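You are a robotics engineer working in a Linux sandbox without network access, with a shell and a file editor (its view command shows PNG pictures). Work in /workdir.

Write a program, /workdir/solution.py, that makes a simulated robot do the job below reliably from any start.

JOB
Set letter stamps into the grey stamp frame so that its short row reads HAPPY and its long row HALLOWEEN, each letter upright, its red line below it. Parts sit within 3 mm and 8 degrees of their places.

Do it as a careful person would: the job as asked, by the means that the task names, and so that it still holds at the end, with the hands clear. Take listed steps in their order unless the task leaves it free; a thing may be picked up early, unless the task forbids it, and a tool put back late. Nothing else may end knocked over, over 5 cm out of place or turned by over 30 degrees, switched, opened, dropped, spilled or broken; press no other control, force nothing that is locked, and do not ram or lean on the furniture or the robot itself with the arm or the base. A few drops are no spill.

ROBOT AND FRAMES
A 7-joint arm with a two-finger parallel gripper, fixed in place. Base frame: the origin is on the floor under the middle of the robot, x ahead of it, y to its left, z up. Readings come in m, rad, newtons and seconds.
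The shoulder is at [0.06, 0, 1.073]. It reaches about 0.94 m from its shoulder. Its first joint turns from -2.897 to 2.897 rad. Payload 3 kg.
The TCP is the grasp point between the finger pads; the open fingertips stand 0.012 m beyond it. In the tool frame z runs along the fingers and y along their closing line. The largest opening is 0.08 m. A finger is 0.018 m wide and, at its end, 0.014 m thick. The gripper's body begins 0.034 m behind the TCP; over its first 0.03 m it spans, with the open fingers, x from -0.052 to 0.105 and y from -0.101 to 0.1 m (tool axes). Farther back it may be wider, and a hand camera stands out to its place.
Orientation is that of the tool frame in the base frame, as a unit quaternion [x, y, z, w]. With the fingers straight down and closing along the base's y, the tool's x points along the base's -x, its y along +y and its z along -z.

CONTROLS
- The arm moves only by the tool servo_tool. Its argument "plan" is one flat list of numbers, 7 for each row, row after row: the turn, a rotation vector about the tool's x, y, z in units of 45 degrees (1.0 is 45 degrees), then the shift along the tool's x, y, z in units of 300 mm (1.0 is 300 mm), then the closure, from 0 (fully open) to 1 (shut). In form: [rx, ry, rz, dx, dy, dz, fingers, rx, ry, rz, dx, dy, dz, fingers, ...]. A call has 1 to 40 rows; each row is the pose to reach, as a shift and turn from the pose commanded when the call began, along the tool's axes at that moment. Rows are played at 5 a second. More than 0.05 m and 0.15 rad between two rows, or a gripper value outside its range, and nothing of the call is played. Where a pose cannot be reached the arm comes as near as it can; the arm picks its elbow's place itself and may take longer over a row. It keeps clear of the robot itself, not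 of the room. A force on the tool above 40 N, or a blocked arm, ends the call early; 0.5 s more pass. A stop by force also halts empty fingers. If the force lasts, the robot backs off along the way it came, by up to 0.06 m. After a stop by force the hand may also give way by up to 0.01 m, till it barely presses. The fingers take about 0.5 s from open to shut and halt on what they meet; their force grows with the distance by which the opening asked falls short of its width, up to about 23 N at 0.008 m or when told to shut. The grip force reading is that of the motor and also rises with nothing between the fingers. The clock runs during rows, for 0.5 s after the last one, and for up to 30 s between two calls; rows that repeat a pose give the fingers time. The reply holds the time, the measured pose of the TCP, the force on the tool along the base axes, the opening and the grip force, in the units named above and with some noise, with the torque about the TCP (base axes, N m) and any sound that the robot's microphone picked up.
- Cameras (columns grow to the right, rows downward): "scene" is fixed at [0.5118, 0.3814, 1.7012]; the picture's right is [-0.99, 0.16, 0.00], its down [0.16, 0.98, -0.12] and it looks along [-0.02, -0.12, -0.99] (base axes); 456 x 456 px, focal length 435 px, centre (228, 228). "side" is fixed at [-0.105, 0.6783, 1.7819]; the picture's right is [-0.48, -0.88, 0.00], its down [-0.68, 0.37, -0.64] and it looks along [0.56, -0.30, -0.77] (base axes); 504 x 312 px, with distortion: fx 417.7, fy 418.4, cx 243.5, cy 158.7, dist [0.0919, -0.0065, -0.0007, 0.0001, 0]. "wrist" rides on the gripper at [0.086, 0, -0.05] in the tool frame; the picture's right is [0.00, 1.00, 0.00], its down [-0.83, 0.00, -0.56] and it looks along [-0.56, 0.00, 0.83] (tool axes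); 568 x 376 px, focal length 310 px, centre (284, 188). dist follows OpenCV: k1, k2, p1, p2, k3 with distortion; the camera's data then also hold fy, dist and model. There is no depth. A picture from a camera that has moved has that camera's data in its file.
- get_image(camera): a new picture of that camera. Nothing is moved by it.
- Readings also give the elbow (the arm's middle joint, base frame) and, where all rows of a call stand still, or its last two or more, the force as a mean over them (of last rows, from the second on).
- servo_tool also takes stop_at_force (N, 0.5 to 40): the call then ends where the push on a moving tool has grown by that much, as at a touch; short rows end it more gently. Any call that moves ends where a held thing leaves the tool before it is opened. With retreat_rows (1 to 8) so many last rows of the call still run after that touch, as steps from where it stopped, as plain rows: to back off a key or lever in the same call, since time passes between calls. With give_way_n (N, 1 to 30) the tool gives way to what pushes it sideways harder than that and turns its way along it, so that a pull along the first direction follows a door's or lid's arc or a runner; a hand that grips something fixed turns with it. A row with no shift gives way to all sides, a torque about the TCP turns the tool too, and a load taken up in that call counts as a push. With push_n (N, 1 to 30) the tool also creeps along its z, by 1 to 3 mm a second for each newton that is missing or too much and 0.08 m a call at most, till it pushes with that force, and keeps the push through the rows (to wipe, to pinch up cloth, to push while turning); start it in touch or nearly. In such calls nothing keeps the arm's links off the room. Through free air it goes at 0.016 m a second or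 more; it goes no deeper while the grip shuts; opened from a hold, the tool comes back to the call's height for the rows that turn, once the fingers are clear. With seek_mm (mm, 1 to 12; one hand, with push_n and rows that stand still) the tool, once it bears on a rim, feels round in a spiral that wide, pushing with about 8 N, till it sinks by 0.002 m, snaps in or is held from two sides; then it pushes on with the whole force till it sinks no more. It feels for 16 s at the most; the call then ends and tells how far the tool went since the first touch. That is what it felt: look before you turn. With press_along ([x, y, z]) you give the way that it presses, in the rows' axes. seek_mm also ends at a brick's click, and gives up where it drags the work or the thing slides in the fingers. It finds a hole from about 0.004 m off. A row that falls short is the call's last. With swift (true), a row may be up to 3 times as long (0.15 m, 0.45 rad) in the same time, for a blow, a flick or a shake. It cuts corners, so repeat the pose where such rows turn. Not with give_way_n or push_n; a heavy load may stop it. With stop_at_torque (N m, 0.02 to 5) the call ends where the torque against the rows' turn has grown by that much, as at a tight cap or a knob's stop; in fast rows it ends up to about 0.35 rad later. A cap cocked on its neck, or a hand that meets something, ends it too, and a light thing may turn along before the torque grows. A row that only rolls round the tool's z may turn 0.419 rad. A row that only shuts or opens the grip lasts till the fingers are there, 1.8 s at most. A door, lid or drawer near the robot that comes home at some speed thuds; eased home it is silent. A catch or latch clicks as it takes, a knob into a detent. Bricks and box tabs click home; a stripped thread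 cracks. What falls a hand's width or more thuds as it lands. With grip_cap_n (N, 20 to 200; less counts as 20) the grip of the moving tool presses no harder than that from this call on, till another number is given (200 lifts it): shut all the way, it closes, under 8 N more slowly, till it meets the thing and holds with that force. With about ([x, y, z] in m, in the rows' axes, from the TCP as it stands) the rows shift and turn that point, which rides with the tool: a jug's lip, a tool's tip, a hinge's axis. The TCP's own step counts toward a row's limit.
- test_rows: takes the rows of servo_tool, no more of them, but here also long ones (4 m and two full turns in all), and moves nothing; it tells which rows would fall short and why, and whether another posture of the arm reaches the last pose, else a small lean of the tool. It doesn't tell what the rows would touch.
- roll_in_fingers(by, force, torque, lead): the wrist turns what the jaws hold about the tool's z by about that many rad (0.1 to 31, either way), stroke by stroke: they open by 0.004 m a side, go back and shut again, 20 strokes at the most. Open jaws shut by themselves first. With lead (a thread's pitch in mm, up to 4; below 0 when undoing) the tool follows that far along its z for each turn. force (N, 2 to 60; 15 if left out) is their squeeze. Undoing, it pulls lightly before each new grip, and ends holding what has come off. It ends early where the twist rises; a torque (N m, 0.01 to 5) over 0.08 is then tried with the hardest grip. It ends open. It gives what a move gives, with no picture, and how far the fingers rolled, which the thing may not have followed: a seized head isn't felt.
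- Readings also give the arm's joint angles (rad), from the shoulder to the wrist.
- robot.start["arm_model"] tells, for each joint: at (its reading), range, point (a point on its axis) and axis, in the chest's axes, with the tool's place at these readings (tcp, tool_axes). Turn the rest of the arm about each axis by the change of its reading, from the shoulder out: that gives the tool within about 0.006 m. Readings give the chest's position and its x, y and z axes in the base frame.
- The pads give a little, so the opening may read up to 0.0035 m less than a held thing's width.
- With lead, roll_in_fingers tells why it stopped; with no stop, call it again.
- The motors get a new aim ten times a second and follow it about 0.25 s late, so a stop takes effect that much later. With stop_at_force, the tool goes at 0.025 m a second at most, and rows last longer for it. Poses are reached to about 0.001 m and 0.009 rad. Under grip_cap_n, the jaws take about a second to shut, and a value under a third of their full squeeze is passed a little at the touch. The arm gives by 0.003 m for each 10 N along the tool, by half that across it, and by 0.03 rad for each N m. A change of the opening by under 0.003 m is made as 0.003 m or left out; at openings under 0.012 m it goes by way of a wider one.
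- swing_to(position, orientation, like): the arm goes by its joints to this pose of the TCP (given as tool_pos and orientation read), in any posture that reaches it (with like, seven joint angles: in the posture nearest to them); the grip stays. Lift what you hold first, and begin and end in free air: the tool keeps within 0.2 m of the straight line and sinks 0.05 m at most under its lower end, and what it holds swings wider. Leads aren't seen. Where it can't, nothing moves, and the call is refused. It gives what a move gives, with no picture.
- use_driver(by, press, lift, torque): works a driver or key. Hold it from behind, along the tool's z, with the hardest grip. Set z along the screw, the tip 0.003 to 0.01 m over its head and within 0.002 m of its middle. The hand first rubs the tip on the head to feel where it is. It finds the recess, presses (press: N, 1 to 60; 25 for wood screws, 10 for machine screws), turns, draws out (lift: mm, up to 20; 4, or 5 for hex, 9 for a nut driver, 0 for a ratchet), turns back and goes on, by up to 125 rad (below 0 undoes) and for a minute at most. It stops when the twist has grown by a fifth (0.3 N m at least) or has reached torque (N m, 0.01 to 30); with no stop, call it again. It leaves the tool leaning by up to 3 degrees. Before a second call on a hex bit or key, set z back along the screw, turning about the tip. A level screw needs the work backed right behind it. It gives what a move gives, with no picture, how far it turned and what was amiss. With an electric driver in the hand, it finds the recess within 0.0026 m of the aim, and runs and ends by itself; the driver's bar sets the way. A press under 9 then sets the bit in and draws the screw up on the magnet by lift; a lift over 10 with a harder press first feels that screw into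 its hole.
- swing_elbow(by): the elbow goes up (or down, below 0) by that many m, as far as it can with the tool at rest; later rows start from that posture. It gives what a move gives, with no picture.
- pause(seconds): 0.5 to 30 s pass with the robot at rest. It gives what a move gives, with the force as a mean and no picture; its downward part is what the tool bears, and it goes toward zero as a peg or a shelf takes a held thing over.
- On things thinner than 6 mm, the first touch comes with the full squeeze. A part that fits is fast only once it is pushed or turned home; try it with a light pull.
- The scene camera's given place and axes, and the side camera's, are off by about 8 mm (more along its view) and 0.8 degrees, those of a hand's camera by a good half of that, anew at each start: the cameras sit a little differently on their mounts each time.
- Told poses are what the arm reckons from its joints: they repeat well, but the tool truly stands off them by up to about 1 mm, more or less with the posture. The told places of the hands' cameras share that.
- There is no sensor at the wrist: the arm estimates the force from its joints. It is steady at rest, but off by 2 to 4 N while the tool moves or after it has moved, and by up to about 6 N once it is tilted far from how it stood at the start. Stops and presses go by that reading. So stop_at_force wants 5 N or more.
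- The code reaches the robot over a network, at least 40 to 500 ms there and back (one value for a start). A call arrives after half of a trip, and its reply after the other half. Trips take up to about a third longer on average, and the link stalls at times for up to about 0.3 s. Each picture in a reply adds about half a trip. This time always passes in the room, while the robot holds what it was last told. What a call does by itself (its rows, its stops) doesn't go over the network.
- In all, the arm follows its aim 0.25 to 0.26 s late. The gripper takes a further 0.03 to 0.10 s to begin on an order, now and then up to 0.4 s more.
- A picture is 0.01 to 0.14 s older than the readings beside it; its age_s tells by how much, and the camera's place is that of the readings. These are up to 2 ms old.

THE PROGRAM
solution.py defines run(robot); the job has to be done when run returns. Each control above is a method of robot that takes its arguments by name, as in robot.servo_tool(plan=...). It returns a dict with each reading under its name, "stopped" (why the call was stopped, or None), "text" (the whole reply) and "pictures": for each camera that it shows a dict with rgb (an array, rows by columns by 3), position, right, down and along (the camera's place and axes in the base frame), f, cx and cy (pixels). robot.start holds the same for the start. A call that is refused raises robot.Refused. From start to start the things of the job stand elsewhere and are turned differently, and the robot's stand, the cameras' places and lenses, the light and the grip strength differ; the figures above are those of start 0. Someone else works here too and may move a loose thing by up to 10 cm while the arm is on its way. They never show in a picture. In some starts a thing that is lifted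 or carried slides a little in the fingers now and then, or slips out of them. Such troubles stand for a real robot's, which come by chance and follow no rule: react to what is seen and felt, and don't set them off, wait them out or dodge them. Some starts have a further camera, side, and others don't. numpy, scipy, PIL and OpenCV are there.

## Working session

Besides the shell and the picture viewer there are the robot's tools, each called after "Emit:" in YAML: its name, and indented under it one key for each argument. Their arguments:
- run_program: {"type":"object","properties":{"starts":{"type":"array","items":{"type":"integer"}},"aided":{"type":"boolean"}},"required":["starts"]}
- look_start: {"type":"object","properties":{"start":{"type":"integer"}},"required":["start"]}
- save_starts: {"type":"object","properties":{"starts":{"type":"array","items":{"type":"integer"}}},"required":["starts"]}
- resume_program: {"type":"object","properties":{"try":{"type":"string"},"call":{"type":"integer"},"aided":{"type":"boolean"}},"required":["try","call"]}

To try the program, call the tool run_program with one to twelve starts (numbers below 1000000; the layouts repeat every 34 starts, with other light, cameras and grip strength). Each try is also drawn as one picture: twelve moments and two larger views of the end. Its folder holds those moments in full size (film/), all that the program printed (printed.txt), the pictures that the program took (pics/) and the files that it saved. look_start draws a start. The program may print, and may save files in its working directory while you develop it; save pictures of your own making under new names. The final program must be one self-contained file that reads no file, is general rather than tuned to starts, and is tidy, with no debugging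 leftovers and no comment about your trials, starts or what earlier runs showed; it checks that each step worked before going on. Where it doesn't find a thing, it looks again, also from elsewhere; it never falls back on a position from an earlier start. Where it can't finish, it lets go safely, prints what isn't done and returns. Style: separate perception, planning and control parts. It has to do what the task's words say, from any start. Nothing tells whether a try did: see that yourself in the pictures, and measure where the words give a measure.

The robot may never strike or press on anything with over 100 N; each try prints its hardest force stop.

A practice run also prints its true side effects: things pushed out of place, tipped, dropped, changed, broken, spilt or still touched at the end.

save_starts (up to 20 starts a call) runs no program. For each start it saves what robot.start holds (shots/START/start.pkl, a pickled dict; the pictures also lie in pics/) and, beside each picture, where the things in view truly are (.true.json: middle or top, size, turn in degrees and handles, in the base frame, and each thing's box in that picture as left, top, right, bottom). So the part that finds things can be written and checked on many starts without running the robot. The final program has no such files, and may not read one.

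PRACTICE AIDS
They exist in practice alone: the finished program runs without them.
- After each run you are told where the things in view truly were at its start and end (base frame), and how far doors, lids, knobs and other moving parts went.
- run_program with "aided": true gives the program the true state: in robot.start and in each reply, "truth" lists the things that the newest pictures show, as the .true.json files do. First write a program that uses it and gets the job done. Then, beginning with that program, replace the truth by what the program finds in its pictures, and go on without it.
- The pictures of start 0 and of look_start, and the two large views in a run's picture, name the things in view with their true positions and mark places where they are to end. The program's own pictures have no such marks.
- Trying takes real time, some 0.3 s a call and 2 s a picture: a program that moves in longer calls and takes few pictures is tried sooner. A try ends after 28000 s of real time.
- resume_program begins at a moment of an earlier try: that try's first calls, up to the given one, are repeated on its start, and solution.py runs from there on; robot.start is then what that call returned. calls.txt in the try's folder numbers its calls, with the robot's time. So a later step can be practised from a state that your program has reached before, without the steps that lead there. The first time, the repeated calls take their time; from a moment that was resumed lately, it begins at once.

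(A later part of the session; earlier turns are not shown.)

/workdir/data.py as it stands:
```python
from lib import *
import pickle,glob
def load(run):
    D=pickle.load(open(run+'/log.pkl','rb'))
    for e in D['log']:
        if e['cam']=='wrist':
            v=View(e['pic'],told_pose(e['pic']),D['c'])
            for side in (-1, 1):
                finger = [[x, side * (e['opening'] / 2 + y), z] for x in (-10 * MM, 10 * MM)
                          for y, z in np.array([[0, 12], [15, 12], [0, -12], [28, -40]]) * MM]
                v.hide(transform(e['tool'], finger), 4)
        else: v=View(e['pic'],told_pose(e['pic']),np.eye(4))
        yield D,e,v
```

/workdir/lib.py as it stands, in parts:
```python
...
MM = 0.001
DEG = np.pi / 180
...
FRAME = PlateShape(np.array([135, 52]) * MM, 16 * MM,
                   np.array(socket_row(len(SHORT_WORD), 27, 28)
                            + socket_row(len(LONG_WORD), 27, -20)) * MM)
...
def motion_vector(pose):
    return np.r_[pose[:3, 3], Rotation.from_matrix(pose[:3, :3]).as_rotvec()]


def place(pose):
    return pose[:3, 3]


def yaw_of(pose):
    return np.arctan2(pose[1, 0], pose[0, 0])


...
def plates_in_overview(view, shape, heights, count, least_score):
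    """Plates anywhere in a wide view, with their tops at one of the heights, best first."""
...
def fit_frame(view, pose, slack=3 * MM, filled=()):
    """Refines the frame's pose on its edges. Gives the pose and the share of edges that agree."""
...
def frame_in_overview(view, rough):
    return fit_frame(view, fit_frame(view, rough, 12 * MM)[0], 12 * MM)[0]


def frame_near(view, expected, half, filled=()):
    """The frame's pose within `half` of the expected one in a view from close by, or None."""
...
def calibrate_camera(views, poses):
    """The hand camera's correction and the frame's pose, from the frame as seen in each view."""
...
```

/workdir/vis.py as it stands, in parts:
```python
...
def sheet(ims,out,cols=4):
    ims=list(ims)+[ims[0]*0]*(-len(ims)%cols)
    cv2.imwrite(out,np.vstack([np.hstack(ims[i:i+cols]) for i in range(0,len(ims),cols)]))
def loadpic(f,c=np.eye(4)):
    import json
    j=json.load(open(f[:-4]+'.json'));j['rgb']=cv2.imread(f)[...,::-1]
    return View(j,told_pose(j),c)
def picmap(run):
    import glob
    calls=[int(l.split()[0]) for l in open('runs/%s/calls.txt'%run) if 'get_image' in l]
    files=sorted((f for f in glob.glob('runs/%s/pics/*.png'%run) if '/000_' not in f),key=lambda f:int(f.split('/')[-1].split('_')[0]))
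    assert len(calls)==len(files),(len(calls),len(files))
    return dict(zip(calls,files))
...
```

```bash
cd /workdir && cat src/p_job.py
```

```text
# ======================================================================================
# The job
# ======================================================================================

# (twist, lean, distance, place along the frame) of the views that calibrate the hand camera
CALIBRATION_VIEWS = [(0, 0, 0.25, 0), (-90, 0, 0.24, -0.03), (-90, -20, 0.22, 0.05),
                     (0, 10, 0.21, 0.07), (0, -10, 0.21, -0.07), (90, 15, 0.2, 0.04),
                     (90, -20, 0.22, -0.04), (180, 0, 0.22, 0)]
LOOKING_DISTANCE = 0.2
PARKING_RADIUS = 0.4
READY_RADIUS = 0.62
STEPS_PER_SLOT = 10
# for each round over the open slots, how well a fallen stamp has to show to be believed
LEAST_FITS = (0.52, 0.47, 0.43)
# offsets along and across the row, in mm, at which a stamp is tried on its socket
NUDGES = [(0, 0), (0, 0), (1.5, 0), (-1.5, 0), (0, 1.5), (0, -1.5), (3, 0), (-3, 0)]


def slot_name(slot):
    word, first = (SHORT_WORD, 0) if slot < len(SHORT_WORD) else (LONG_WORD, len(SHORT_WORD))
    return f"letter {slot - first + 1} ({TEXT[slot]}) of {word}"


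@contextmanager
def reporting(context):
    """Prints a setback, or a fault in working out a picture, and goes on."""
    try:
        yield
    except (Setback, ValueError, cv2.error) as setback:
        print(f"{context}: {setback}.")


class Job:
    def __init__(self, robot):
        self.arm = Arm(robot)
        self.safe_height = self.arm.pose[2, 3]
        self.bench = None
        self.hold = None        # the held stamp's pose in the tool frame
        self.tracker = None     # and what measures that pose
        self.last_seen = []     # places where stamps went missing
        self.written_off = 0    # stamps that a full search didn't find
        self.least_fit = LEAST_FITS[0]
        self.surveyed = False

    # ---- moving --------------------------------------------------------------------------

    def swing_high(self, azimuth, radius, twist=0.0):
        arm = self.arm
        if arm.aim[2, 3] < self.safe_height - 0.02:
            arm.rise(self.safe_height - arm.aim[2, 3])
        arm.swing(tool_pose(around_shoulder(azimuth, radius, self.safe_height), azimuth + twist))

    def travel(self, goal, opening=None):
        """Goes over the things on the table to the goal. Tells whether it got there.

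        The opening changes once the fingers are clear.
        """
        arm, obstacles = self.arm, Obstacles(self.bench)
        if opening is not None and abs(opening - arm.asked_opening) > MM:
            if not obstacles.passable(arm.aim, arm.opening):
                arm.rise(obstacles.above(arm.aim, FULL_OPENING)[2, 3] - arm.aim[2, 3])
            arm.asked_opening = opening
        for untangle in (arm.contorted, True):
            if untangle:
                self.swing_high(azimuth_of(place(arm.aim)), READY_RADIUS, twist_of(goal) / 2)
                self.feel_hold()
            width = max(arm.opening, arm.asked_opening)
            arrived = arm.move(obstacles.passage(arm.aim, goal, width, self.hold))
            self.feel_hold()
            if arrived or untangle:
                return arrived

    def go_to(self, goal, opening=None):
        if not self.travel(goal, opening):
            raise Setback(f"a move ended early ({self.arm.reading['stopped'] or 'out of reach'})")

    def parked_views(self):
        """Scene pictures with the arm out of the way, to one side and to the other."""
        middle = azimuth_of(transform(self.arm.view("scene").pose, UP))
        side = 1 if azimuth_of(place(self.arm.aim)) > middle else -1
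        for azimuth in middle + np.array([side, -side]) * 55 * DEG:
            self.swing_high(azimuth, PARKING_RADIUS)
            yield self.arm.view("scene")
        self.swing_high(azimuth + side * 30 * DEG, READY_RADIUS)

    # ---- looking -------------------------------------------------------------------------

    def get_bearings(self):
        """Finds the frame, calibrates both cameras on it and takes stock of the table."""
        self.arm.asked_opening = FULL_OPENING
        for view in chain([self.arm.view("scene")], self.parked_views(), self.parked_views()):
            found = plates_in_overview(view, FRAME, np.arange(0.6, 0.95, 0.08), 3, 0.6)
            views = self.calibrate(frame_in_overview(view, found[0].pose)) if found else None
            if views:
                break
        else:
            raise Setback("the stamp frame was not found")
        self.take_overview()
        for view in views[::2]:
            self.bench.note_faces(view, place(self.bench.frame.pose), 0.2)

    def calibrate(self, frame):
        """Looks at the frame from all sides. Gives the views if they agree on where it is."""
        arm, views, poses = self.arm, [], []
        self.swing_high(azimuth_of(place(frame)), READY_RADIUS)
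        for twist, lean, distance, along in CALIBRATION_VIEWS:
            goal = aiming_pose(arm.mount, transform(frame, [along, 0, 0]),
                               azimuth_of(place(frame)) + twist * DEG, lean * DEG, distance)
            if not within_reach(goal, 6 * MM) or not arm.move(route(arm.aim, goal)):
                continue
            view = arm.look()
            pose = frame_near(view, frame, 40 * MM)
            if pose is not None:
                views.append(view)
                poses.append(pose)
                frame = poses[0]
        if len(views) < 5:
            return None
        correction, frame = calibrate_camera(views, poses)
        if min(fit_frame(view, frame, MM)[1] for view in views) < 0.4:
            return None
        arm.corrections["wrist"] = correction
        self.bench = Bench(frame)
        self.safe_height = self.bench.z + 0.24
        return views

    def take_overview(self):
        bench, overviews = self.bench, []
        for view in self.parked_views():
            score, plate = search_plate_near(view, bench.frame, 50 * MM)
            if bench.overview is None and score > 0.6:
                error = bench.frame.pose @ inv(frame_in_overview(view, plate.pose))
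                view.correction = inv(view.told) @ error @ view.pose
            overviews.append(Overview(view, bench.frame))
        bench.overview = best = max(overviews, key=lambda overview: overview.bare.sum())
        self.arm.corrections["scene"] = best.view.correction
        bench.forget([stamp for stamp in bench.stamps
                      if best.at(best.openness, place(stamp.pose)) > HEAD / 2])

    def look_at(self, point, count=1, distance=LOOKING_DISTANCE):
        """Views of a place on the table from as many sides."""
        arm, views = self.arm, []
        like = tool_pose(place(arm.aim), heading_of(arm.aim), -12 * DEG)
        target = np.r_[point[:2], self.bench.z + HEAD]
        for pose in plan_views(self.bench, arm.mount, target, distance, like, count):
            self.travel(pose, FULL_OPENING if self.hold is None else None)
            views.append(arm.look())
        return views

    def survey(self, points):
        """Reads the standing stamps at these places."""
        points = sorted(points, key=azimuth_of)
        while points:
            group = [point for point in points if flat_distance(point, points[0]) < 0.13]
            middle = (np.min(group, axis=0) + np.max(group, axis=0)) / 2
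            points = points[1:]
            for view in self.look_at(middle):
                self.bench.note_faces(view, middle, 0.17)
                points = [point for point in points if not self.bench.stamps_near(point, HEAD)
                          and not view.shows_well(np.r_[point[:2], self.bench.z + 2 * HEAD])]

    def examine(self, point, half=60 * MM):
        """Finds out afresh what stands or lies round a place."""
        bench, views = self.bench, self.look_at(point, 3)
        if not views:
            return
        sightings = [bench.note_faces(view, point, 0.14) for view in views]
        gone = set(bench.stamps_near(point, half)).difference(*sightings)
        bench.forget(gone.intersection(bench.loose_stamps()))
        for tilts in (FLAT_TILTS, LEANING_TILTS):
            for _ in range(min(bench.missing(), 2)):
                for view, seen in zip(views, sightings):
                    bench.hide_stamps(view, seen)
                pose, fit = find_fallen(views, point, half, bench.support, tilts)
                if fit < self.least_fit or bench.stamps_at(pose) or bench.hopeless(pose):
                    break
                bench.stamps.append(Stamp(pose))

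    def search(self):
        """Looks further and further afield till all stamps are accounted for."""
        bench = self.bench

        def complete():
            return bench.missing() <= self.written_off

        def new_leads():
            return [lead for lead in bench.overview.leads if not bench.stamps_near(lead, 16 * MM)
                    and flat_distance(lead, SHOULDER) < 0.95]
        while self.last_seen and not complete():
            self.examine(self.last_seen.pop())
        self.last_seen = []
        if complete():
            return
        if self.surveyed:
            self.take_overview()
        self.surveyed = True
        self.survey(new_leads() + [s for rack in bench.overview.racks for s in rack.sockets])
        for point in new_leads() + search_raster(bench):
            if complete():
                return
            self.examine(point)
        self.written_off = max(bench.missing(), 0)

    def track_frame(self, view):
        """Keeps up with the frame. Tells whether the view showed it where it was believed to be."""
        bench = self.bench
        pose, share = fit_frame(view, bench.frame.pose, filled=bench.filled_slots())
        if share > 0.45:
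            bench.move_frame(pose)
        else:
            self.find_frame()
        return share > 0.45

    def find_frame(self):
        """Takes the frame's pose anew from overhead, in case that it has been moved."""
        bench = self.bench
        for distance, half in ((0.3, 0.14), (0.22, 0.02)):
            poses = [frame_near(view, bench.frame.pose, half, bench.filled_slots())
                     for view in self.look_at(place(bench.frame.pose), 2, distance)]
            poses = [pose for pose in poses if pose is not None]
            if not poses:
                raise Setback("the frame is not where it was")
            bench.move_frame(poses[-1])

    def check_hold(self):
        """Measures how the stamp sits in the fingers. Gives the view of what lies beyond them."""
        view = self.arm.view("wrist")
        self.hold = self.tracker.measure(view, self.arm.pose)
        view.hide(transform(self.arm.pose @ self.hold, STAMP_CORNERS), 4)
        return self.arm.hide_fingers(view)

    def check_frame(self):
        """Reads the stamps in the frame afresh."""
        bench, seen = self.bench, []
        for slot in (6, 2, 12):
            for view in self.look_at(bench.frame.sockets[slot], distance=0.18):
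                self.track_frame(view)
                seen += bench.note_faces(view, bench.frame.sockets[slot], 0.09)
        unseen = [stamp for stamp in bench.stamps
                  if bench.slot_of(stamp) is not None and stamp not in seen]
        self.last_seen += [stamp.top for stamp in unseen]
        bench.forget(unseen)

    # ---- handling ------------------------------------------------------------------------

    def lose(self, stamp, why):
        self.bench.forget([stamp])
        self.last_seen.append(stamp.top)
        raise Setback(why)

    def sight(self, stamp):
        """Reads a standing stamp from where the hand is. Gives the view and the face's place."""
        view = self.arm.look()
        if stamp not in self.bench.note_faces(view, stamp.top, 0.07):
            self.lose(stamp, f"the {stamp.letter} is not where it stood")
        return view, stamp.top

    def approach(self, stamp, grasp, slot):
        """Brings the open fingers just over a standing stamp by sight. Gives the final Grasp."""
        arm, bench = self.arm, self.bench
        for pose in plan_views(bench, arm.mount, stamp.top, 0.14, grasp.tool):
            self.travel(pose, grasp.opening)
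        first = self.sight(stamp)
        grasp, planned = plan_grasp(bench, stamp, stamp.letter == TEXT[slot]), stamp.pose
        if grasp is None:
            raise Setback(f"there is no room to take the {stamp.letter}")
        close = shifted(grasp.tool, UP * 24 * MM)
        self.go_to(close, grasp.opening)
        if lean_of(close) < 12 * DEG:
            top = triangulate([first, self.sight(stamp)])
            if norm(top - first[1]) > 9 * MM or abs(yaw_of(inv(planned) @ stamp.pose)) > 4 * DEG:
                raise Setback(f"the {stamp.letter} has shifted")
            stamp.pose = shifted(planned, top - first[1])
            grasp.tool = shifted(grasp.tool, top - first[1])
        return grasp

    def take(self, stamp, grasp, slot):
        arm, bench = self.arm, self.bench
        try:
            if not arm.can_reach(grasp.tool):
                raise Setback("a grasp is out of reach")
            if stamp.letter:
                grasp = self.approach(stamp, grasp, slot)
            else:
                self.go_to(Obstacles(bench).above(grasp.tool, grasp.opening), grasp.opening)
            if arm.lower(grasp.tool, touches=() if stamp.letter else (0,)) > 3 * MM:
                self.lose(stamp, "the hand met something on its way down")
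            arm.grip(0)
            if not 0.85 * HEAD < arm.opening < grasp.opening - 2 * MM:
                arm.grip(grasp.opening)
                self.lose(stamp, "the fingers did not get hold of a stamp's head")
        except Setback:
            bench.failed_grasps.append(grasp.tool)
            raise
        self.tracker = HoldTracker(arm.view("wrist"), arm.pose, squared(inv(arm.pose) @ stamp.pose))
        self.hold = self.tracker.first_hold
        bench.forget([stamp])

    def insert(self, slot):
        """Tries the held stamp on its socket, and lets go if it goes home. Tells whether it did."""
        arm, bench = self.arm, self.bench
        for nudge in NUDGES:
            seated = bench.slot_pose(slot) @ inv(self.hold)
            self.go_to(Obstacles(bench).above(seated, arm.opening, self.hold))
            if not self.track_frame(self.check_hold()):
                continue
            if not suits_slot(self.hold):
                break
            pressed = bench.slot_pose(slot) @ make_pose(np.r_[nudge, -1.5] * MM) @ inv(self.hold)
            short = arm.lower(pressed, touches=(MM, SHANK_LENGTH))
            self.feel_hold()
            if 4 * MM < short < SHANK_LENGTH - 3 * MM:
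                short = arm.lower(pressed, touches=(MM, short), force=2 * TOUCH_FORCE)
            if short < 5 * MM:
                self.release(NARROW_PLAY)
                return True
        return False

    def feel_hold(self):
        """Makes sure that a stamp that was held is still in the fingers."""
        if self.hold is not None and self.arm.opening < HEAD / 2:
            self.release(NARROW_PLAY)
            raise Setback("the stamp slipped out of the fingers")

    def release(self, play):
        self.last_seen.append(place(self.arm.pose @ self.hold))
        self.arm.grip(held_width(self.hold) + play)
        self.hold = None

    def confirm(self, slot):
        """Lifts the hand off a stamp that was just set, and reads it where it sits."""
        stamp = Stamp(self.bench.slot_pose(slot), TEXT[slot])
        self.bench.stamps.append(stamp)
        self.arm.rise(70 * MM)
        view = self.arm.look()
        self.track_frame(view)
        if stamp not in self.bench.note_faces(view, stamp.top, 0.8 * HEAD):
            self.bench.forget([stamp])
            raise Setback("the stamp is not seen in its socket")

    def set_down(self):
        """Puts the held stamp on an open part of the table, upright if the hold allows it."""
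        arm, bench = self.arm, self.bench
        for spot, heading in islice(plan_rests(bench, self.hold, arm.aim), 12):
            rest = resting_pose(bench, self.hold, spot, heading)
            if not (arm.can_reach(rest)
                    and self.travel(Obstacles(bench).above(rest, arm.opening, self.hold))):
                continue
            bench.note_faces(self.check_hold(), spot, 0.1)
            rest = resting_pose(bench, self.hold, spot, heading)
            if Obstacles(bench).gap(hand_points(rest, arm.opening + WIDE_PLAY, self.hold)) < 2 * MM:
                continue
            short = arm.lower(shifted(rest, -UP * 1.5 * MM), touches=(MM,))
            self.feel_hold()
            if short < 7 * MM:
                self.release(WIDE_PLAY)
                return spot
        lowest = transform(arm.aim @ self.hold, STAMP_CORNERS)[:, 2].min()
        arm.lower(shifted(arm.aim, UP * (bench.z - lowest)), touches=np.arange(0, 0.1, 5 * MM))
        self.release(NARROW_PLAY)
        raise Setback("no open place was found to put a stamp down")

    # ---- the whole -----------------------------------------------------------------------

    def advance(self, slot):
        """Handles one stamp for the sake of a slot. Tells whether there was one to handle."""
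        if self.hold is None:
            stamp, grasp = choose_stamp(self.bench, slot)
            if stamp is None:
                return False
            self.take(stamp, grasp, slot)
            if stamp.letter == TEXT[slot] and suits_slot(self.hold) and self.insert(slot):
                self.confirm(slot)
                return True
        self.survey([self.set_down()])
        return True

    def fill(self, slot):
        for _ in range(STEPS_PER_SLOT):
            with reporting(f"At {slot_name(slot)}"):
                if self.hold is None:
                    self.search()
                if slot not in self.bench.open_slots() or not self.advance(slot):
                    return

    def do(self):
        self.get_bearings()
        for least_fit in LEAST_FITS:
            self.least_fit, self.written_off = least_fit, 0
            for slot in self.bench.open_slots():
                self.fill(slot)
            with reporting("At the check of the frame"):
                self.check_frame()
                if not self.bench.open_slots():
                    return

    def withdraw(self):
        """Puts down what is still held and lifts the hand clear."""
        if self.hold is not None:
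            with reporting("At the end"):
                self.set_down()
        self.arm.rise(max(self.safe_height - self.arm.aim[2, 3], 0))

    def report(self):
        slots = self.bench.open_slots() if self.bench else range(len(TEXT))
        if not slots:
            print(f"Done: the frame reads {SHORT_WORD} / {LONG_WORD}.")
        for slot in slots:
            print(f"Not done: {slot_name(slot)} is not set.")


def run(robot):
    job = Job(robot)
    for step in (job.do, job.withdraw):
        with reporting("Stopped"):
            step()
    job.report()
```

```bash
cd /workdir && cat src/a_common.py src/b_view.py src/c_plates.py
```

```text
"""Sets letter stamps into the stamp frame so that it reads HAPPY / HALLOWEEN.

Parts: shapes and geometry, perception, planning, control, and the job that ties them together.
Lengths are in metres, angles in radians, and poses are 4 x 4 matrices in the base frame.
"""
from contextlib import contextmanager
from dataclasses import dataclass
from functools import cached_property, lru_cache
from itertools import chain, islice, product

import cv2
import numpy as np
from numpy.linalg import inv, norm
from scipy import ndimage
from scipy.optimize import least_squares
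from scipy.spatial.transform import Rotation

# ======================================================================================
# Shapes and geometry
# ======================================================================================

SHORT_WORD, LONG_WORD = "HAPPY", "HALLOWEEN"
TEXT = SHORT_WORD + LONG_WORD

MM = 0.001
DEG = np.pi / 180
UP = np.array([0.0, 0.0, 1.0])

# A stamp is a cube (the head) on a narrower shank. Its own frame has the origin in the middle
# of the head, z towards the printed face and y towards the top of the letter.
HEAD = 20 * MM
SHANK_WIDTH = 14 * MM
SHANK_LENGTH = 15 * MM
STAMP_SIZE = (HEAD, HEAD, HEAD + SHANK_LENGTH)
EDGE_ROUNDING = 0.25 * MM
SOCKET_WIDTH = 14.8 * MM
STAMP_BOXES = np.array([    # middle and half size of the head and of the shank
    [[0, 0, 0], [HEAD, HEAD, HEAD]],
    [[0, 0, -HEAD - SHANK_LENGTH], [SHANK_WIDTH, SHANK_WIDTH, SHANK_LENGTH]]]) / 2
STAMP_CORNERS = np.array([centre + half * signs for centre, half in STAMP_BOXES
                          for signs in product((-1, 1), repeat=3)])


@dataclass(frozen=True, eq=False)
class PlateShape:
    """A slab with sockets. Its own frame has the origin in the middle of its top."""
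    half: np.ndarray
    height: float
    sockets: np.ndarray


def socket_row(count, pitch, y):
    return [[(i - (count - 1) / 2) * pitch, y, 0.0] for i in range(count)]


FRAME = PlateShape(np.array([135, 52]) * MM, 16 * MM,
                   np.array(socket_row(len(SHORT_WORD), 27, 28)
                            + socket_row(len(LONG_WORD), 27, -20)) * MM)
RACK = PlateShape(np.array([73, 73]) * MM, 22 * MM,
                  np.vstack([socket_row(3, 47, y) for y in (-47, 0, 47)]) * MM)


def make_pose(position=(0, 0, 0), rotation=None):
    pose = np.eye(4)
    pose[:3, 3] = position
    if rotation is not None:
        pose[:3, :3] = rotation
    return pose


def turn(axis, angle):
    """Rotation matrix about the axis 'x', 'y' or 'z'."""
    i, j = {"x": (1, 2), "y": (2, 0), "z": (0, 1)}[axis]
    matrix = np.eye(3)
    matrix[i, i] = matrix[j, j] = np.cos(angle)
    matrix[j, i] = np.sin(angle)
    matrix[i, j] = -matrix[j, i]
    return matrix


def level_pose(position, yaw):
    return make_pose(position, turn("z", yaw))


def small_motion(vector):
    """Pose from a shift and a rotation vector."""
    return make_pose(vector[:3], cv2.Rodrigues(np.array(vector[3:6], float))[0])


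def motion_vector(pose):
    return np.r_[pose[:3, 3], Rotation.from_matrix(pose[:3, :3]).as_rotvec()]


def place(pose):
    return pose[:3, 3]


def yaw_of(pose):
    return np.arctan2(pose[1, 0], pose[0, 0])


def shifted(pose, shift):
    return make_pose(place(pose) + shift, pose[:3, :3])


def aligned(pose, index):
    """The pose turned as little as possible to have one of its axes along the given base axis."""
    axis = pose[:3, np.abs(pose[index, :3]).argmax()]
    pivot = np.cross(axis, np.eye(3)[index]) * np.sign(axis[index])
    swing = Rotation.from_rotvec(pivot * np.arcsin(norm(pivot)) / (norm(pivot) + 1e-12))
    return make_pose(place(pose), swing.as_matrix() @ pose[:3, :3])


def transform(pose, points):
    return np.asarray(points) @ pose[:3, :3].T + place(pose)


def wrap(angle, middle=0.0):
    return (angle - middle + np.pi) % (2 * np.pi) - np.pi + middle


def flat_distance(a, b):
    return norm((np.asarray(a) - b)[..., :2], axis=-1)


def lattice(*spans):
    return np.array(list(product(*spans)), float)


def box_distance(points, half):
    """Signed distance from points to a box about the origin."""
    excess = np.abs(points) - half
    return norm(np.maximum(excess, 0), axis=-1) + np.minimum(excess.max(axis=-1), 0)


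@dataclass(eq=False)
class Plate:
    shape: PlateShape
    pose: np.ndarray

    @property
    def sockets(self):
        return transform(self.pose, self.shape.sockets)

    def outside(self, points):
        """How far points are beyond the plate's outline, seen from above."""
        return box_distance(transform(inv(self.pose), points)[..., :2], self.shape.half)


# ======================================================================================
# Perception: cameras and edges
# ======================================================================================

def told_pose(picture):
    axes = np.array([picture["right"], picture["down"], picture["along"]], float).T
    left, _, right = np.linalg.svd(axes)
    return make_pose(picture["position"], left @ right)


def blurred(image, sigma):
    return cv2.GaussianBlur(image, (0, 0), sigma)


def disc(radius):
    return cv2.getStructuringElement(cv2.MORPH_ELLIPSE, (2 * int(round(radius)) + 1,) * 2)


def sample(image, pixels, interpolation=cv2.INTER_LINEAR):
    """Values of an image at an array of (column, row); zero outside it."""
    flat = np.asarray(pixels, np.float32).reshape(-1, 2)
    width = min(len(flat), 4096)
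    rows = np.pad(flat, ((0, -len(flat) % width), (0, 0))).reshape(-1, width, 2)
    values = cv2.remap(image, rows, None, interpolation).reshape(-1, *image.shape[2:])
    return values[:len(flat)].reshape(np.shape(pixels)[:-1] + image.shape[2:])


def peaks(score, floor, radius, count):
    """(row, column) of the strongest local maxima."""
    cells = np.argwhere((score >= cv2.dilate(score, disc(radius))) & (score > floor))
    cells, found = cells[np.argsort(-score[tuple(cells.T)])], []
    while len(cells) and len(found) < count:
        found.append(tuple(cells[0]))
        cells = cells[norm(cells - cells[0], axis=1) > radius]
    return found


class Grid:
    """A raster on the x-y plane of a pose, centred on it: columns run along x, rows along y."""

    def __init__(self, pose, half, cell):
        self.pose, self.cell = pose, cell
        self.middle = np.round(np.broadcast_to(half, 2) / cell).astype(int)
        self.size = tuple(2 * self.middle + 1)

    def point(self, row, column):
        x, y = (column - self.middle[0]) * self.cell, (row - self.middle[1]) * self.cell
        return transform(self.pose, np.stack([x, y, np.zeros_like(x)], axis=-1))

    def pixel(self, points):
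        return transform(inv(self.pose), points)[..., :2] / self.cell + self.middle

    @cached_property
    def points(self):
        return self.point(*np.indices(self.size[::-1]))


class View:
    """A picture with its camera. `correction` leads from the told camera pose to the true one."""

    def __init__(self, picture, told, correction):
        self.rgb = np.asarray(picture["rgb"], np.float32)
        self.told, self.correction = told, correction
        self.lens = np.array([[picture["f"], 0, picture["cx"] - 0.5],
                              [0, picture["f"], picture["cy"] - 0.5], [0, 0, 1]])
        self.clear = np.zeros(self.rgb.shape[:2], np.float32)
        self.clear[2:-2, 2:-2] = 1

    @property
    def pose(self):
        return self.told @ self.correction

    @cached_property
    def log(self):
        """Log colour, in which a shadow is a mere offset."""
        return np.log(self.rgb + 12)

    @cached_property
    def smooth(self):
        return blurred(self.rgb, 0.6)

    @cached_property
    def edge_field(self):
        """Sharp edges as vectors up to 1 long, at twice the angle of their normals."""
        detail = blurred(self.log, 0.9) - blurred(self.log, 3.5)
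        dy, dx = np.gradient(detail, axis=(0, 1))
        tensor = blurred(np.dstack([(dx * dx - dy * dy).mean(axis=2), (2 * dx * dy).mean(axis=2),
                                    (dx * dx + dy * dy).mean(axis=2)]), 1.0)
        return tensor[..., :2] / (cv2.dilate(tensor[..., 2], disc(3))[..., None] + 1e-4)

    def project(self, points):
        rays = transform(inv(self.pose), points) @ self.lens.T
        return rays[..., :2] / np.maximum(rays[..., 2:], 1e-3)

    def at_height(self, point, z):
        """The point at height z on the line of sight through `point`."""
        eye = place(self.pose)
        return eye + (point - eye) * (z - eye[2]) / (point[2] - eye[2])

    def sees(self, points):
        return sample(self.clear, self.project(points)) > 0.99

    def shows_well(self, point):
        """Whether a stamp's face at this point could be read."""
        around = point + lattice((-HEAD, HEAD), (-HEAD, HEAD), [0])
        return self.sees(around).all() and self.resolution(make_pose(point)).min() > 1.1

    def hide(self, corners, margin):
        """Marks what lies behind a convex body as unseen."""
        hull = cv2.convexHull(np.round(self.project(corners)).clip(-9999, 9999).astype(np.int32))
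        cv2.fillConvexPoly(self.clear, hull, 0)
        cv2.polylines(self.clear, [hull], True, 0, 2 * margin + 1)

    def resolution(self, pose):
        """Pixels per millimetre across lines along the pose's y and x axes."""
        pixels = self.project(transform(pose, [[0, 0, 0], [MM, 0, 0], [0, MM, 0]]))
        steps = pixels[1:] - pixels[0]
        return abs(np.linalg.det(steps)) / (norm(steps, axis=1)[::-1] + 1e-9)

    def rectify(self, image, grid):
        to_camera = (inv(self.pose) @ grid.pose)[:3, [0, 1, 3]]
        to_plane = np.diag([grid.cell, grid.cell, 1.0])
        to_plane[:2, 2] = -grid.middle * grid.cell
        return cv2.warpPerspective(image, self.lens @ to_camera @ to_plane, grid.size,
                                   flags=cv2.INTER_LINEAR | cv2.WARP_INVERSE_MAP)

    def edge_pixels(self, points, directions):
        """Pixels and picture normals of points on straight edges."""
        pixels = self.project(points)
        along = self.project(points + MM * directions) - pixels
        along /= norm(along, axis=-1, keepdims=True) + 1e-9
        return pixels, along[..., ::-1] * [1, -1]


def triangulate(sightings):
    """Where the lines of sight of several (view, point) meet."""
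    across, targets = [], []
    for view, point in sightings:
        sight = point - place(view.pose)
        across.append(np.eye(3) - np.outer(sight, sight) / (sight @ sight))
        targets.append(across[-1] @ point)
    return np.linalg.solve(sum(across) + 1e-3 * np.eye(3), sum(targets) + 1e-3 * sightings[0][1])


class EdgeMatch:
    """For points on a model's edges, the nearest strong edges in a view within `reach` pixels."""

    def __init__(self, view, pose, points, directions, reach):
        pixels, normals = view.edge_pixels(transform(pose, points), directions @ pose[:3, :3].T)
        steps = np.arange(-reach - 0.75, reach + 0.76, 0.25)
        lines = pixels[:, None] + normals[:, None] * steps[:, None]
        along = normals[:, None, ::-1] * [1, -1]
        colour = sum(sample(view.smooth, lines + k * along, cv2.INTER_CUBIC)
                     for k in (-1.5, 0, 1.5)) / 3
        steps = steps[3:-3]
        level = colour.mean(axis=(1, 2))[:, None] + 12
        contrast = norm(colour[:, 6:] - colour[:, :-6], axis=2) / level
        best = np.argmax(contrast * np.exp(-0.5 * (steps / reach) ** 2), axis=1)
        strength = contrast[np.arange(len(best)), best]
        weight = np.maximum(contrast - 0.6 * strength[:, None], 0)
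        weight *= np.abs(steps - steps[best, None]) < 1.6
        offset = (weight * steps).sum(axis=1) / (weight.sum(axis=1) + 1e-9)
        self.visible = sample(view.clear, lines[:, [0, -1]]).min(axis=1) > 0.99
        self.found = self.visible & (strength > 0.06)
        self.view, self.points, self.normals = view, points[self.found], normals[self.found]
        self.pixels = (pixels + normals * offset[:, None])[self.found]

    def errors(self, pose):
        pixels = self.view.project(transform(pose, self.points))
        return ((pixels - self.pixels) * self.normals).sum(axis=1)

    def agreeing(self, pose, tolerance=0.8):
        """Which of the model's points lie on a picture edge."""
        agree = self.found.copy()
        agree[self.found] = np.abs(self.errors(pose)) < tolerance
        return agree


def softened(errors, scale):
    """Residuals whose squares add up to a Cauchy loss."""
    return np.sign(errors) * np.sqrt(np.log1p((errors / scale) ** 2))


def solve(residuals, count):
    """Least squares from zero for `count` unknowns of the order of a thousandth."""
    def in_thousandths(x):
        return residuals(x * 1e-3)
    return least_squares(in_thousandths, np.zeros(count), ftol=1e-4, max_nfev=20).x * 1e-3


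# ======================================================================================
# Perception: the frame and the racks
# ======================================================================================

def masked_correlation(image, valid, template, weight):
    """Normalised correlation over the valid pixels, lowered where much is unseen."""
    def total(picture, kernel):
        return cv2.filter2D(picture, -1, kernel, borderType=cv2.BORDER_CONSTANT)
    weight = weight / weight.sum()
    seen = np.maximum(total(valid, weight), 1e-3)
    mean_i = total(image * valid, weight) / seen
    mean_t = total(valid, template * weight) / seen
    spread_i = total(image * image * valid, weight) / seen - mean_i ** 2
    spread_t = mean_t - mean_t ** 2
    shared = total(image * valid, template * weight) / seen - mean_i * mean_t
    score = shared / np.sqrt((np.maximum(spread_i, 0) + 2e-3) * np.maximum(spread_t, 0.05))
    return score * np.clip(seen / 0.5, 0, 1)


def plate_cue(view, shape):
    """A picture that is high on such a plate: the frame is grey, the racks reddish."""
    red, green, blue = np.moveaxis(view.log, 2, 0)
    return blue - red if shape is FRAME else (red - green) - 0.5 * (green - blue)


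@lru_cache
def plate_template(shape, cell):
    points = Grid(np.eye(4), shape.half + 14 * MM, cell).points
    inside = box_distance(points[..., :2], shape.half) < 0
    to_socket = np.abs(points[:, :, None] - shape.sockets).max(axis=3).min(axis=2)
    if shape is FRAME:
        template, weight = inside & (to_socket > SOCKET_WIDTH / 2), 1 + (to_socket < HEAD / 2)
    else:
        template, weight = inside, to_socket > 0.8 * HEAD
    return template.astype(np.float32), weight.astype(np.float32)


def search_plates(view, shape, centre, half, yaws, cell, count=1):
    """The best places for a level plate within `half` of `centre`, as (score, Plate)."""
    cue, found = plate_cue(view, shape), []
    pixels_per_cell = view.resolution(make_pose(centre)).mean() * cell / MM
    cue = blurred(cue, max(0.4 * pixels_per_cell, 0.3))
    for yaw in yaws:
        grid = Grid(level_pose(centre, yaw), shape.half + 14 * MM + half, cell)
        valid = (view.rectify(view.clear, grid) > 0.99).astype(np.float32)
        score = masked_correlation(view.rectify(cue, grid), valid, *plate_template(shape, cell))
        found += [(score[peak], Plate(shape, level_pose(grid.point(*peak), yaw)))
                  for peak in peaks(score, 0.2, 5, count)]
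    best = []
    for score, plate in sorted(found, key=lambda entry: -entry[0]):
        if all(other.outside(place(plate.pose)) > shape.half.min() * 0.8 for _, other in best):
            best.append((score, plate))
    return best[:count]


def search_plate_near(view, plate, half):
    """The best (score, Plate) close to an expected plate."""
    yaws = yaw_of(plate.pose) + np.arange(-6, 6.1, 1.5) * DEG
    found = search_plates(view, plate.shape, place(plate.pose), half, yaws, 1.5 * MM)
    return found[0] if found else (0.0, plate)


def plates_in_overview(view, shape, heights, count, least_score):
    """Plates anywhere in a wide view, with their tops at one of the heights, best first."""
    yaws = np.arange(0, 360 if shape is FRAME else 90, 10) * DEG
    rough = []
    for z in heights:
        centre = view.at_height(transform(view.pose, UP), z)
        rough += search_plates(view, shape, centre, 0.5, yaws, 6 * MM, count)
    rough.sort(key=lambda entry: -entry[0])
    fine = [search_plate_near(view, plate, 15 * MM) for _, plate in rough[:count]]
    fine.sort(key=lambda entry: -entry[0])
    return [plate for score, plate in fine if score > least_score]


def rectangle_edges(centre, half, fractions_x, fractions_y):
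    """Rows of (point, direction) along the sides of a level rectangle."""
    x, y, z = centre
    return ([[x + f * half[0], y + side * half[1], z, 1, 0, 0]
             for side in (-1, 1) for f in fractions_x]
            + [[x + side * half[0], y + f * half[1], z, 0, 1, 0]
               for side in (-1, 1) for f in fractions_y])


def frame_edges(view, pose, filled=()):
    """Points and directions along the visible edges of the frame and of the stamps set in it."""
    rows = rectangle_edges((0, 0, 0), FRAME.half, np.linspace(-0.96, 0.96, 36),
                           np.linspace(-0.9, 0.9, 16))
    for slot, socket in enumerate(FRAME.sockets):
        height, half, fractions = ((HEAD, HEAD / 2 - EDGE_ROUNDING, (-0.4, 0.4)) if slot in filled
                                   else (0, SOCKET_WIDTH / 2, (-0.55, 0, 0.55)))
        rows += rectangle_edges(socket + UP * height, (half, half), fractions, fractions)
    points, directions = np.hsplit(np.array(rows, float), 2)
    sight = transform(inv(pose), place(view.pose)) - points
    rays = points + sight / sight[:, 2:] * np.linspace(2 * MM, HEAD, 5)[:, None, None]
    free = np.ones(len(points), bool)
    for slot in filled:
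        free &= box_distance(rays - FRAME.sockets[slot] - UP * HEAD / 2, HEAD / 2).min(axis=0) > MM
    return points[free], directions[free]


def fit_frame(view, pose, slack=3 * MM, filled=()):
    """Refines the frame's pose on its edges. Gives the pose and the share of edges that agree."""
    def moved(x):
        return pose @ level_pose(x[:3], x[3])
    change, (points, directions) = np.zeros(4), frame_edges(view, pose, filled)
    widest = max(2.5, view.resolution(pose).max() * slack / MM)
    for reach in (widest, max(widest / 2, 2.5), 2.5):
        match = EdgeMatch(view, moved(change), points, directions, reach)
        change += solve(lambda x: np.r_[softened(match.errors(moved(change + x)), reach / 5),
                                        (change + x) / [slack, slack, slack, 10 * slack]], 4)
    agree, crosswise = match.agreeing(moved(change)), directions[:, 1] > 0
    share = min(agree[part].sum() / max(match.visible[part].sum(), 12)
                for part in (crosswise, ~crosswise))
    return moved(change), share


def frame_in_overview(view, rough):
    return fit_frame(view, fit_frame(view, rough, 12 * MM)[0], 12 * MM)[0]


def frame_near(view, expected, half, filled=()):
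    """The frame's pose within `half` of the expected one in a view from close by, or None."""
    yaws = yaw_of(expected) + np.arange(-48, 49, 8) * DEG
    for _, plate in search_plates(view, FRAME, place(expected), half, yaws, 4 * MM):
        pose = search_plate_near(view, plate, 10 * MM)[1].pose
        for slack in (8 * MM, 3 * MM):
            pose, share = fit_frame(view, pose, slack, filled)
        if share > 0.3:
            return pose
    return None


def calibrate_camera(views, poses):
    """The hand camera's correction and the frame's pose, from the frame as seen in each view."""
    edges = frame_edges(views[0], poses[0])
    matches = [EdgeMatch(view, pose, *edges, 4) for view, pose in zip(views, poses)]

    def apply(x):
        for view in views:
            view.correction = small_motion(x[:6])
        return poses[0] @ level_pose(x[6:9], x[9])

    def residuals(x, scale):
        frame = apply(x)
        errors = np.concatenate([match.errors(frame) for match in matches])
        return np.r_[softened(errors, scale) * scale, x[:6] / 0.005]
    state = np.zeros(10)
    for scale in (30, 2):
        state += solve(lambda x: residuals(state + x, scale), 10)
    for reach in (4, 2.5):
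        matches = [EdgeMatch(view, apply(state), *edges, reach) for view in views]
        state += solve(lambda x: residuals(state + x, reach / 4), 10)
    return small_motion(state[:6]), apply(state)
```

```bash
cd /workdir && cat vis.py; ls runs/021_start123 runs/021_start123/pics | head -70; cut -c1-150 runs/021_start123/calls.txt | head -40
```

```text
from data import *
def crop(v,pose,r=55,s=4,others=()):
    c=v.project(transform(pose,[0,0,-.007])).round()
    M=np.array([[s,0,-(c[0]-r)*s],[0,s,-(c[1]-r)*s]],float)
    im=cv2.warpAffine(v.rgb,M,(2*r*s,2*r*s),flags=cv2.INTER_CUBIC)
    im=np.clip(im/np.percentile(im,97)*240,0,255).astype(np.uint8)
    for p,col in [(o,(255,0,0)) for o in others]+[(pose,(0,255,0))]:
        for q in v.project(transform(p,visible_edges(v,p)[0])):
            cv2.circle(im,tuple(((q-c+r)*s).round().astype(int).tolist()),1,col,-1)
    return im[...,::-1]
def sheet(ims,out,cols=4):
    ims=list(ims)+[ims[0]*0]*(-len(ims)%cols)
    cv2.imwrite(out,np.vstack([np.hstack(ims[i:i+cols]) for i in range(0,len(ims),cols)]))
def loadpic(f,c=np.eye(4)):
    import json
    j=json.load(open(f[:-4]+'.json'));j['rgb']=cv2.imread(f)[...,::-1]
    return View(j,told_pose(j),c)
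def picmap(run):
    import glob
    calls=[int(l.split()[0]) for l in open('runs/%s/calls.txt'%run) if 'get_image' in l]
    files=sorted((f for f in glob.glob('runs/%s/pics/*.png'%run) if '/000_' not in f),key=lambda f:int(f.split('/')[-1].split('_')[0]))
    assert len(calls)==len(files),(len(calls),len(files))
    return dict(zip(calls,files))
def holdview(d):
    v=View.__new__(View); v.rgb=d['rgb'].astype(np.float32); v.told=d['told']; v.correction=d['c']; v.lens=d['lens']
    v.clear=np.zeros(v.rgb.shape[:2],np.float32); v.clear[2:-2,2:-2]=1; return v
def holdpairs(run):
    for f in sorted(glob.glob('runs/%s/hold_*.pkl'%run)):
        d=pickle.load(open(f,'rb')); d['n']=int(f[-7:-4])
        if d['kind']=='ref': ref=d;k=0
        else: yield ref,d,k; k+=1
runs/021_start123:
calls.txt
film
film.png
pics
printed.txt
solution.py

runs/021_start123/pics:
000_scene.json
000_scene.png
000_side.json
000_side.png
000_wrist.json
000_wrist.png
001_wrist.json
001_wrist.png
002_scene.json
002_scene.png
006_wrist.json
006_wrist.png
008_wrist.json
008_wrist.png
011_wrist.json
011_wrist.png
013_wrist.json
013_wrist.png
016_wrist.json
016_wrist.png
018_wrist.json
018_wrist.png
021_wrist.json
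021_wrist.png
023_wrist.json
023_wrist.png
024_scene.json
024_scene.png
028_scene.json
028_scene.png
032_wrist.json
032_wrist.png
035_wrist.json
035_wrist.png
037_wrist.json
037_wrist.png
040_wrist.json
040_wrist.png
042_wrist.json
042_wrist.png
045_wrist.json
045_wrist.png
047_wrist.json
047_wrist.png
050_wrist.json
050_wrist.png
054_scene.json
054_scene.png
058_wrist.json
058_wrist.png
060_wrist.json
060_wrist.png
063_wrist.json
063_wrist.png
065_wrist.json
065_wrist.png
068_wrist.json
068_wrist.png
070_wrist.json
070_wrist.png
073_wrist.json
1 0.1 s get_image
2 0.1 s get_image
3 4.1 s swing_to
4 5.5 s servo_tool
5 5.5 s get_image
6 8.7 s servo_tool
7 8.8 s get_image
8 10.5 s servo_tool
9 10.6 s get_image
10 14.0 s servo_tool
11 14.0 s get_image
12 16.4 s servo_tool
13 16.4 s get_image
14 19.9 s servo_tool
15 19.9 s get_image
16 21.8 s servo_tool
17 21.8 s get_image
18 25.2 s servo_tool
19 25.4 s get_image
20 25.7 s get_image
21 28.4 s servo_tool
22 33.0 s swing_to
23 33.0 s get_image
24 38.0 s swing_to
25 40.2 s servo_tool
26 40.2 s get_image
27 43.4 s servo_tool
28 43.5 s get_image
29 45.1 s servo_tool
30 45.2 s get_image
31 48.6 s servo_tool
32 48.6 s get_image
33 50.2 s servo_tool
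34 50.3 s get_image
35 53.7 s servo_tool
36 53.8 s get_image
37 56.4 s servo_tool
38 56.4 s get_image
39 59.6 s servo_tool
40 59.6 s get_image
```

```bash
cd /workdir && cat data.py | head -40; cat > t19.py <<'E'
from vis import *
m=picmap('021_start123')
ims=[cv2.resize(cv2.imread(m[k]),(568,376)) for k in sorted(m)[1:10]]
sheet(ims,'v/a.png',3)
v=loadpic(m[2])
f=plates_in_overview(v,FRAME,np.arange(.6,.95,.08),3,.6)
print([(place(p.pose).round(3),yaw_of(p.pose)/DEG) for p in f])
fr=frame_in_overview(v,f[0].pose);print(place(fr),yaw_of(fr)/DEG)
views=[];poses=[]
for k in sorted(m)[2:10]:
    v=loadpic(m[k]);p=frame_near(v,fr,.04)
    print(k,None if p is None else (place(p).round(4),round(yaw_of(p)/DEG,1),fit_frame(v,p)[1]))
    if p is not None: views.append(v);poses.append(p);fr=poses[0]
c,fr=calibrate_camera(views,poses)
print(motion_vector(c),place(fr),[round(fit_frame(v,fr,MM)[1],2) for v in views])
E
python3 t19.py
```

```text
from lib import *
import pickle,glob
def load(run):
    D=pickle.load(open(run+'/log.pkl','rb'))
    for e in D['log']:
        if e['cam']=='wrist':
            v=View(e['pic'],told_pose(e['pic']),D['c'])
            for side in (-1, 1):
                finger = [[x, side * (e['opening'] / 2 + y), z] for x in (-10 * MM, 10 * MM)
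                          for y, z in np.array([[0, 12], [15, 12], [0, -12], [28, -40]]) * MM]
                v.hide(transform(e['tool'], finger), 4)
        else: v=View(e['pic'],told_pose(e['pic']),np.eye(4))
        yield D,e,v
[(array([0.617, 0.435, 0.76 ]), np.float64(-45.500000000000014)), (array([0.61 , 0.458, 0.68 ]), np.float64(-45.500000000000014))]
[0.61385541 0.44509849 0.72633288] -45.1087440176537
5 None
7 None
9 None
11 None
13 None
15 None
17 None
19 NoneTraceback (most recent call last):
  File "/workdir/t19.py", line 14, in <module>
    c,fr=calibrate_camera(views,poses)
         ~~~~~~~~~~~~~~~~^^^^^^^^^^^^^
  File "/workdir/lib.py", line 475, in calibrate_camera
    edges = frame_edges(views[0], poses[0])
                        ~~~~~^^^
IndexError: list index out of range
```

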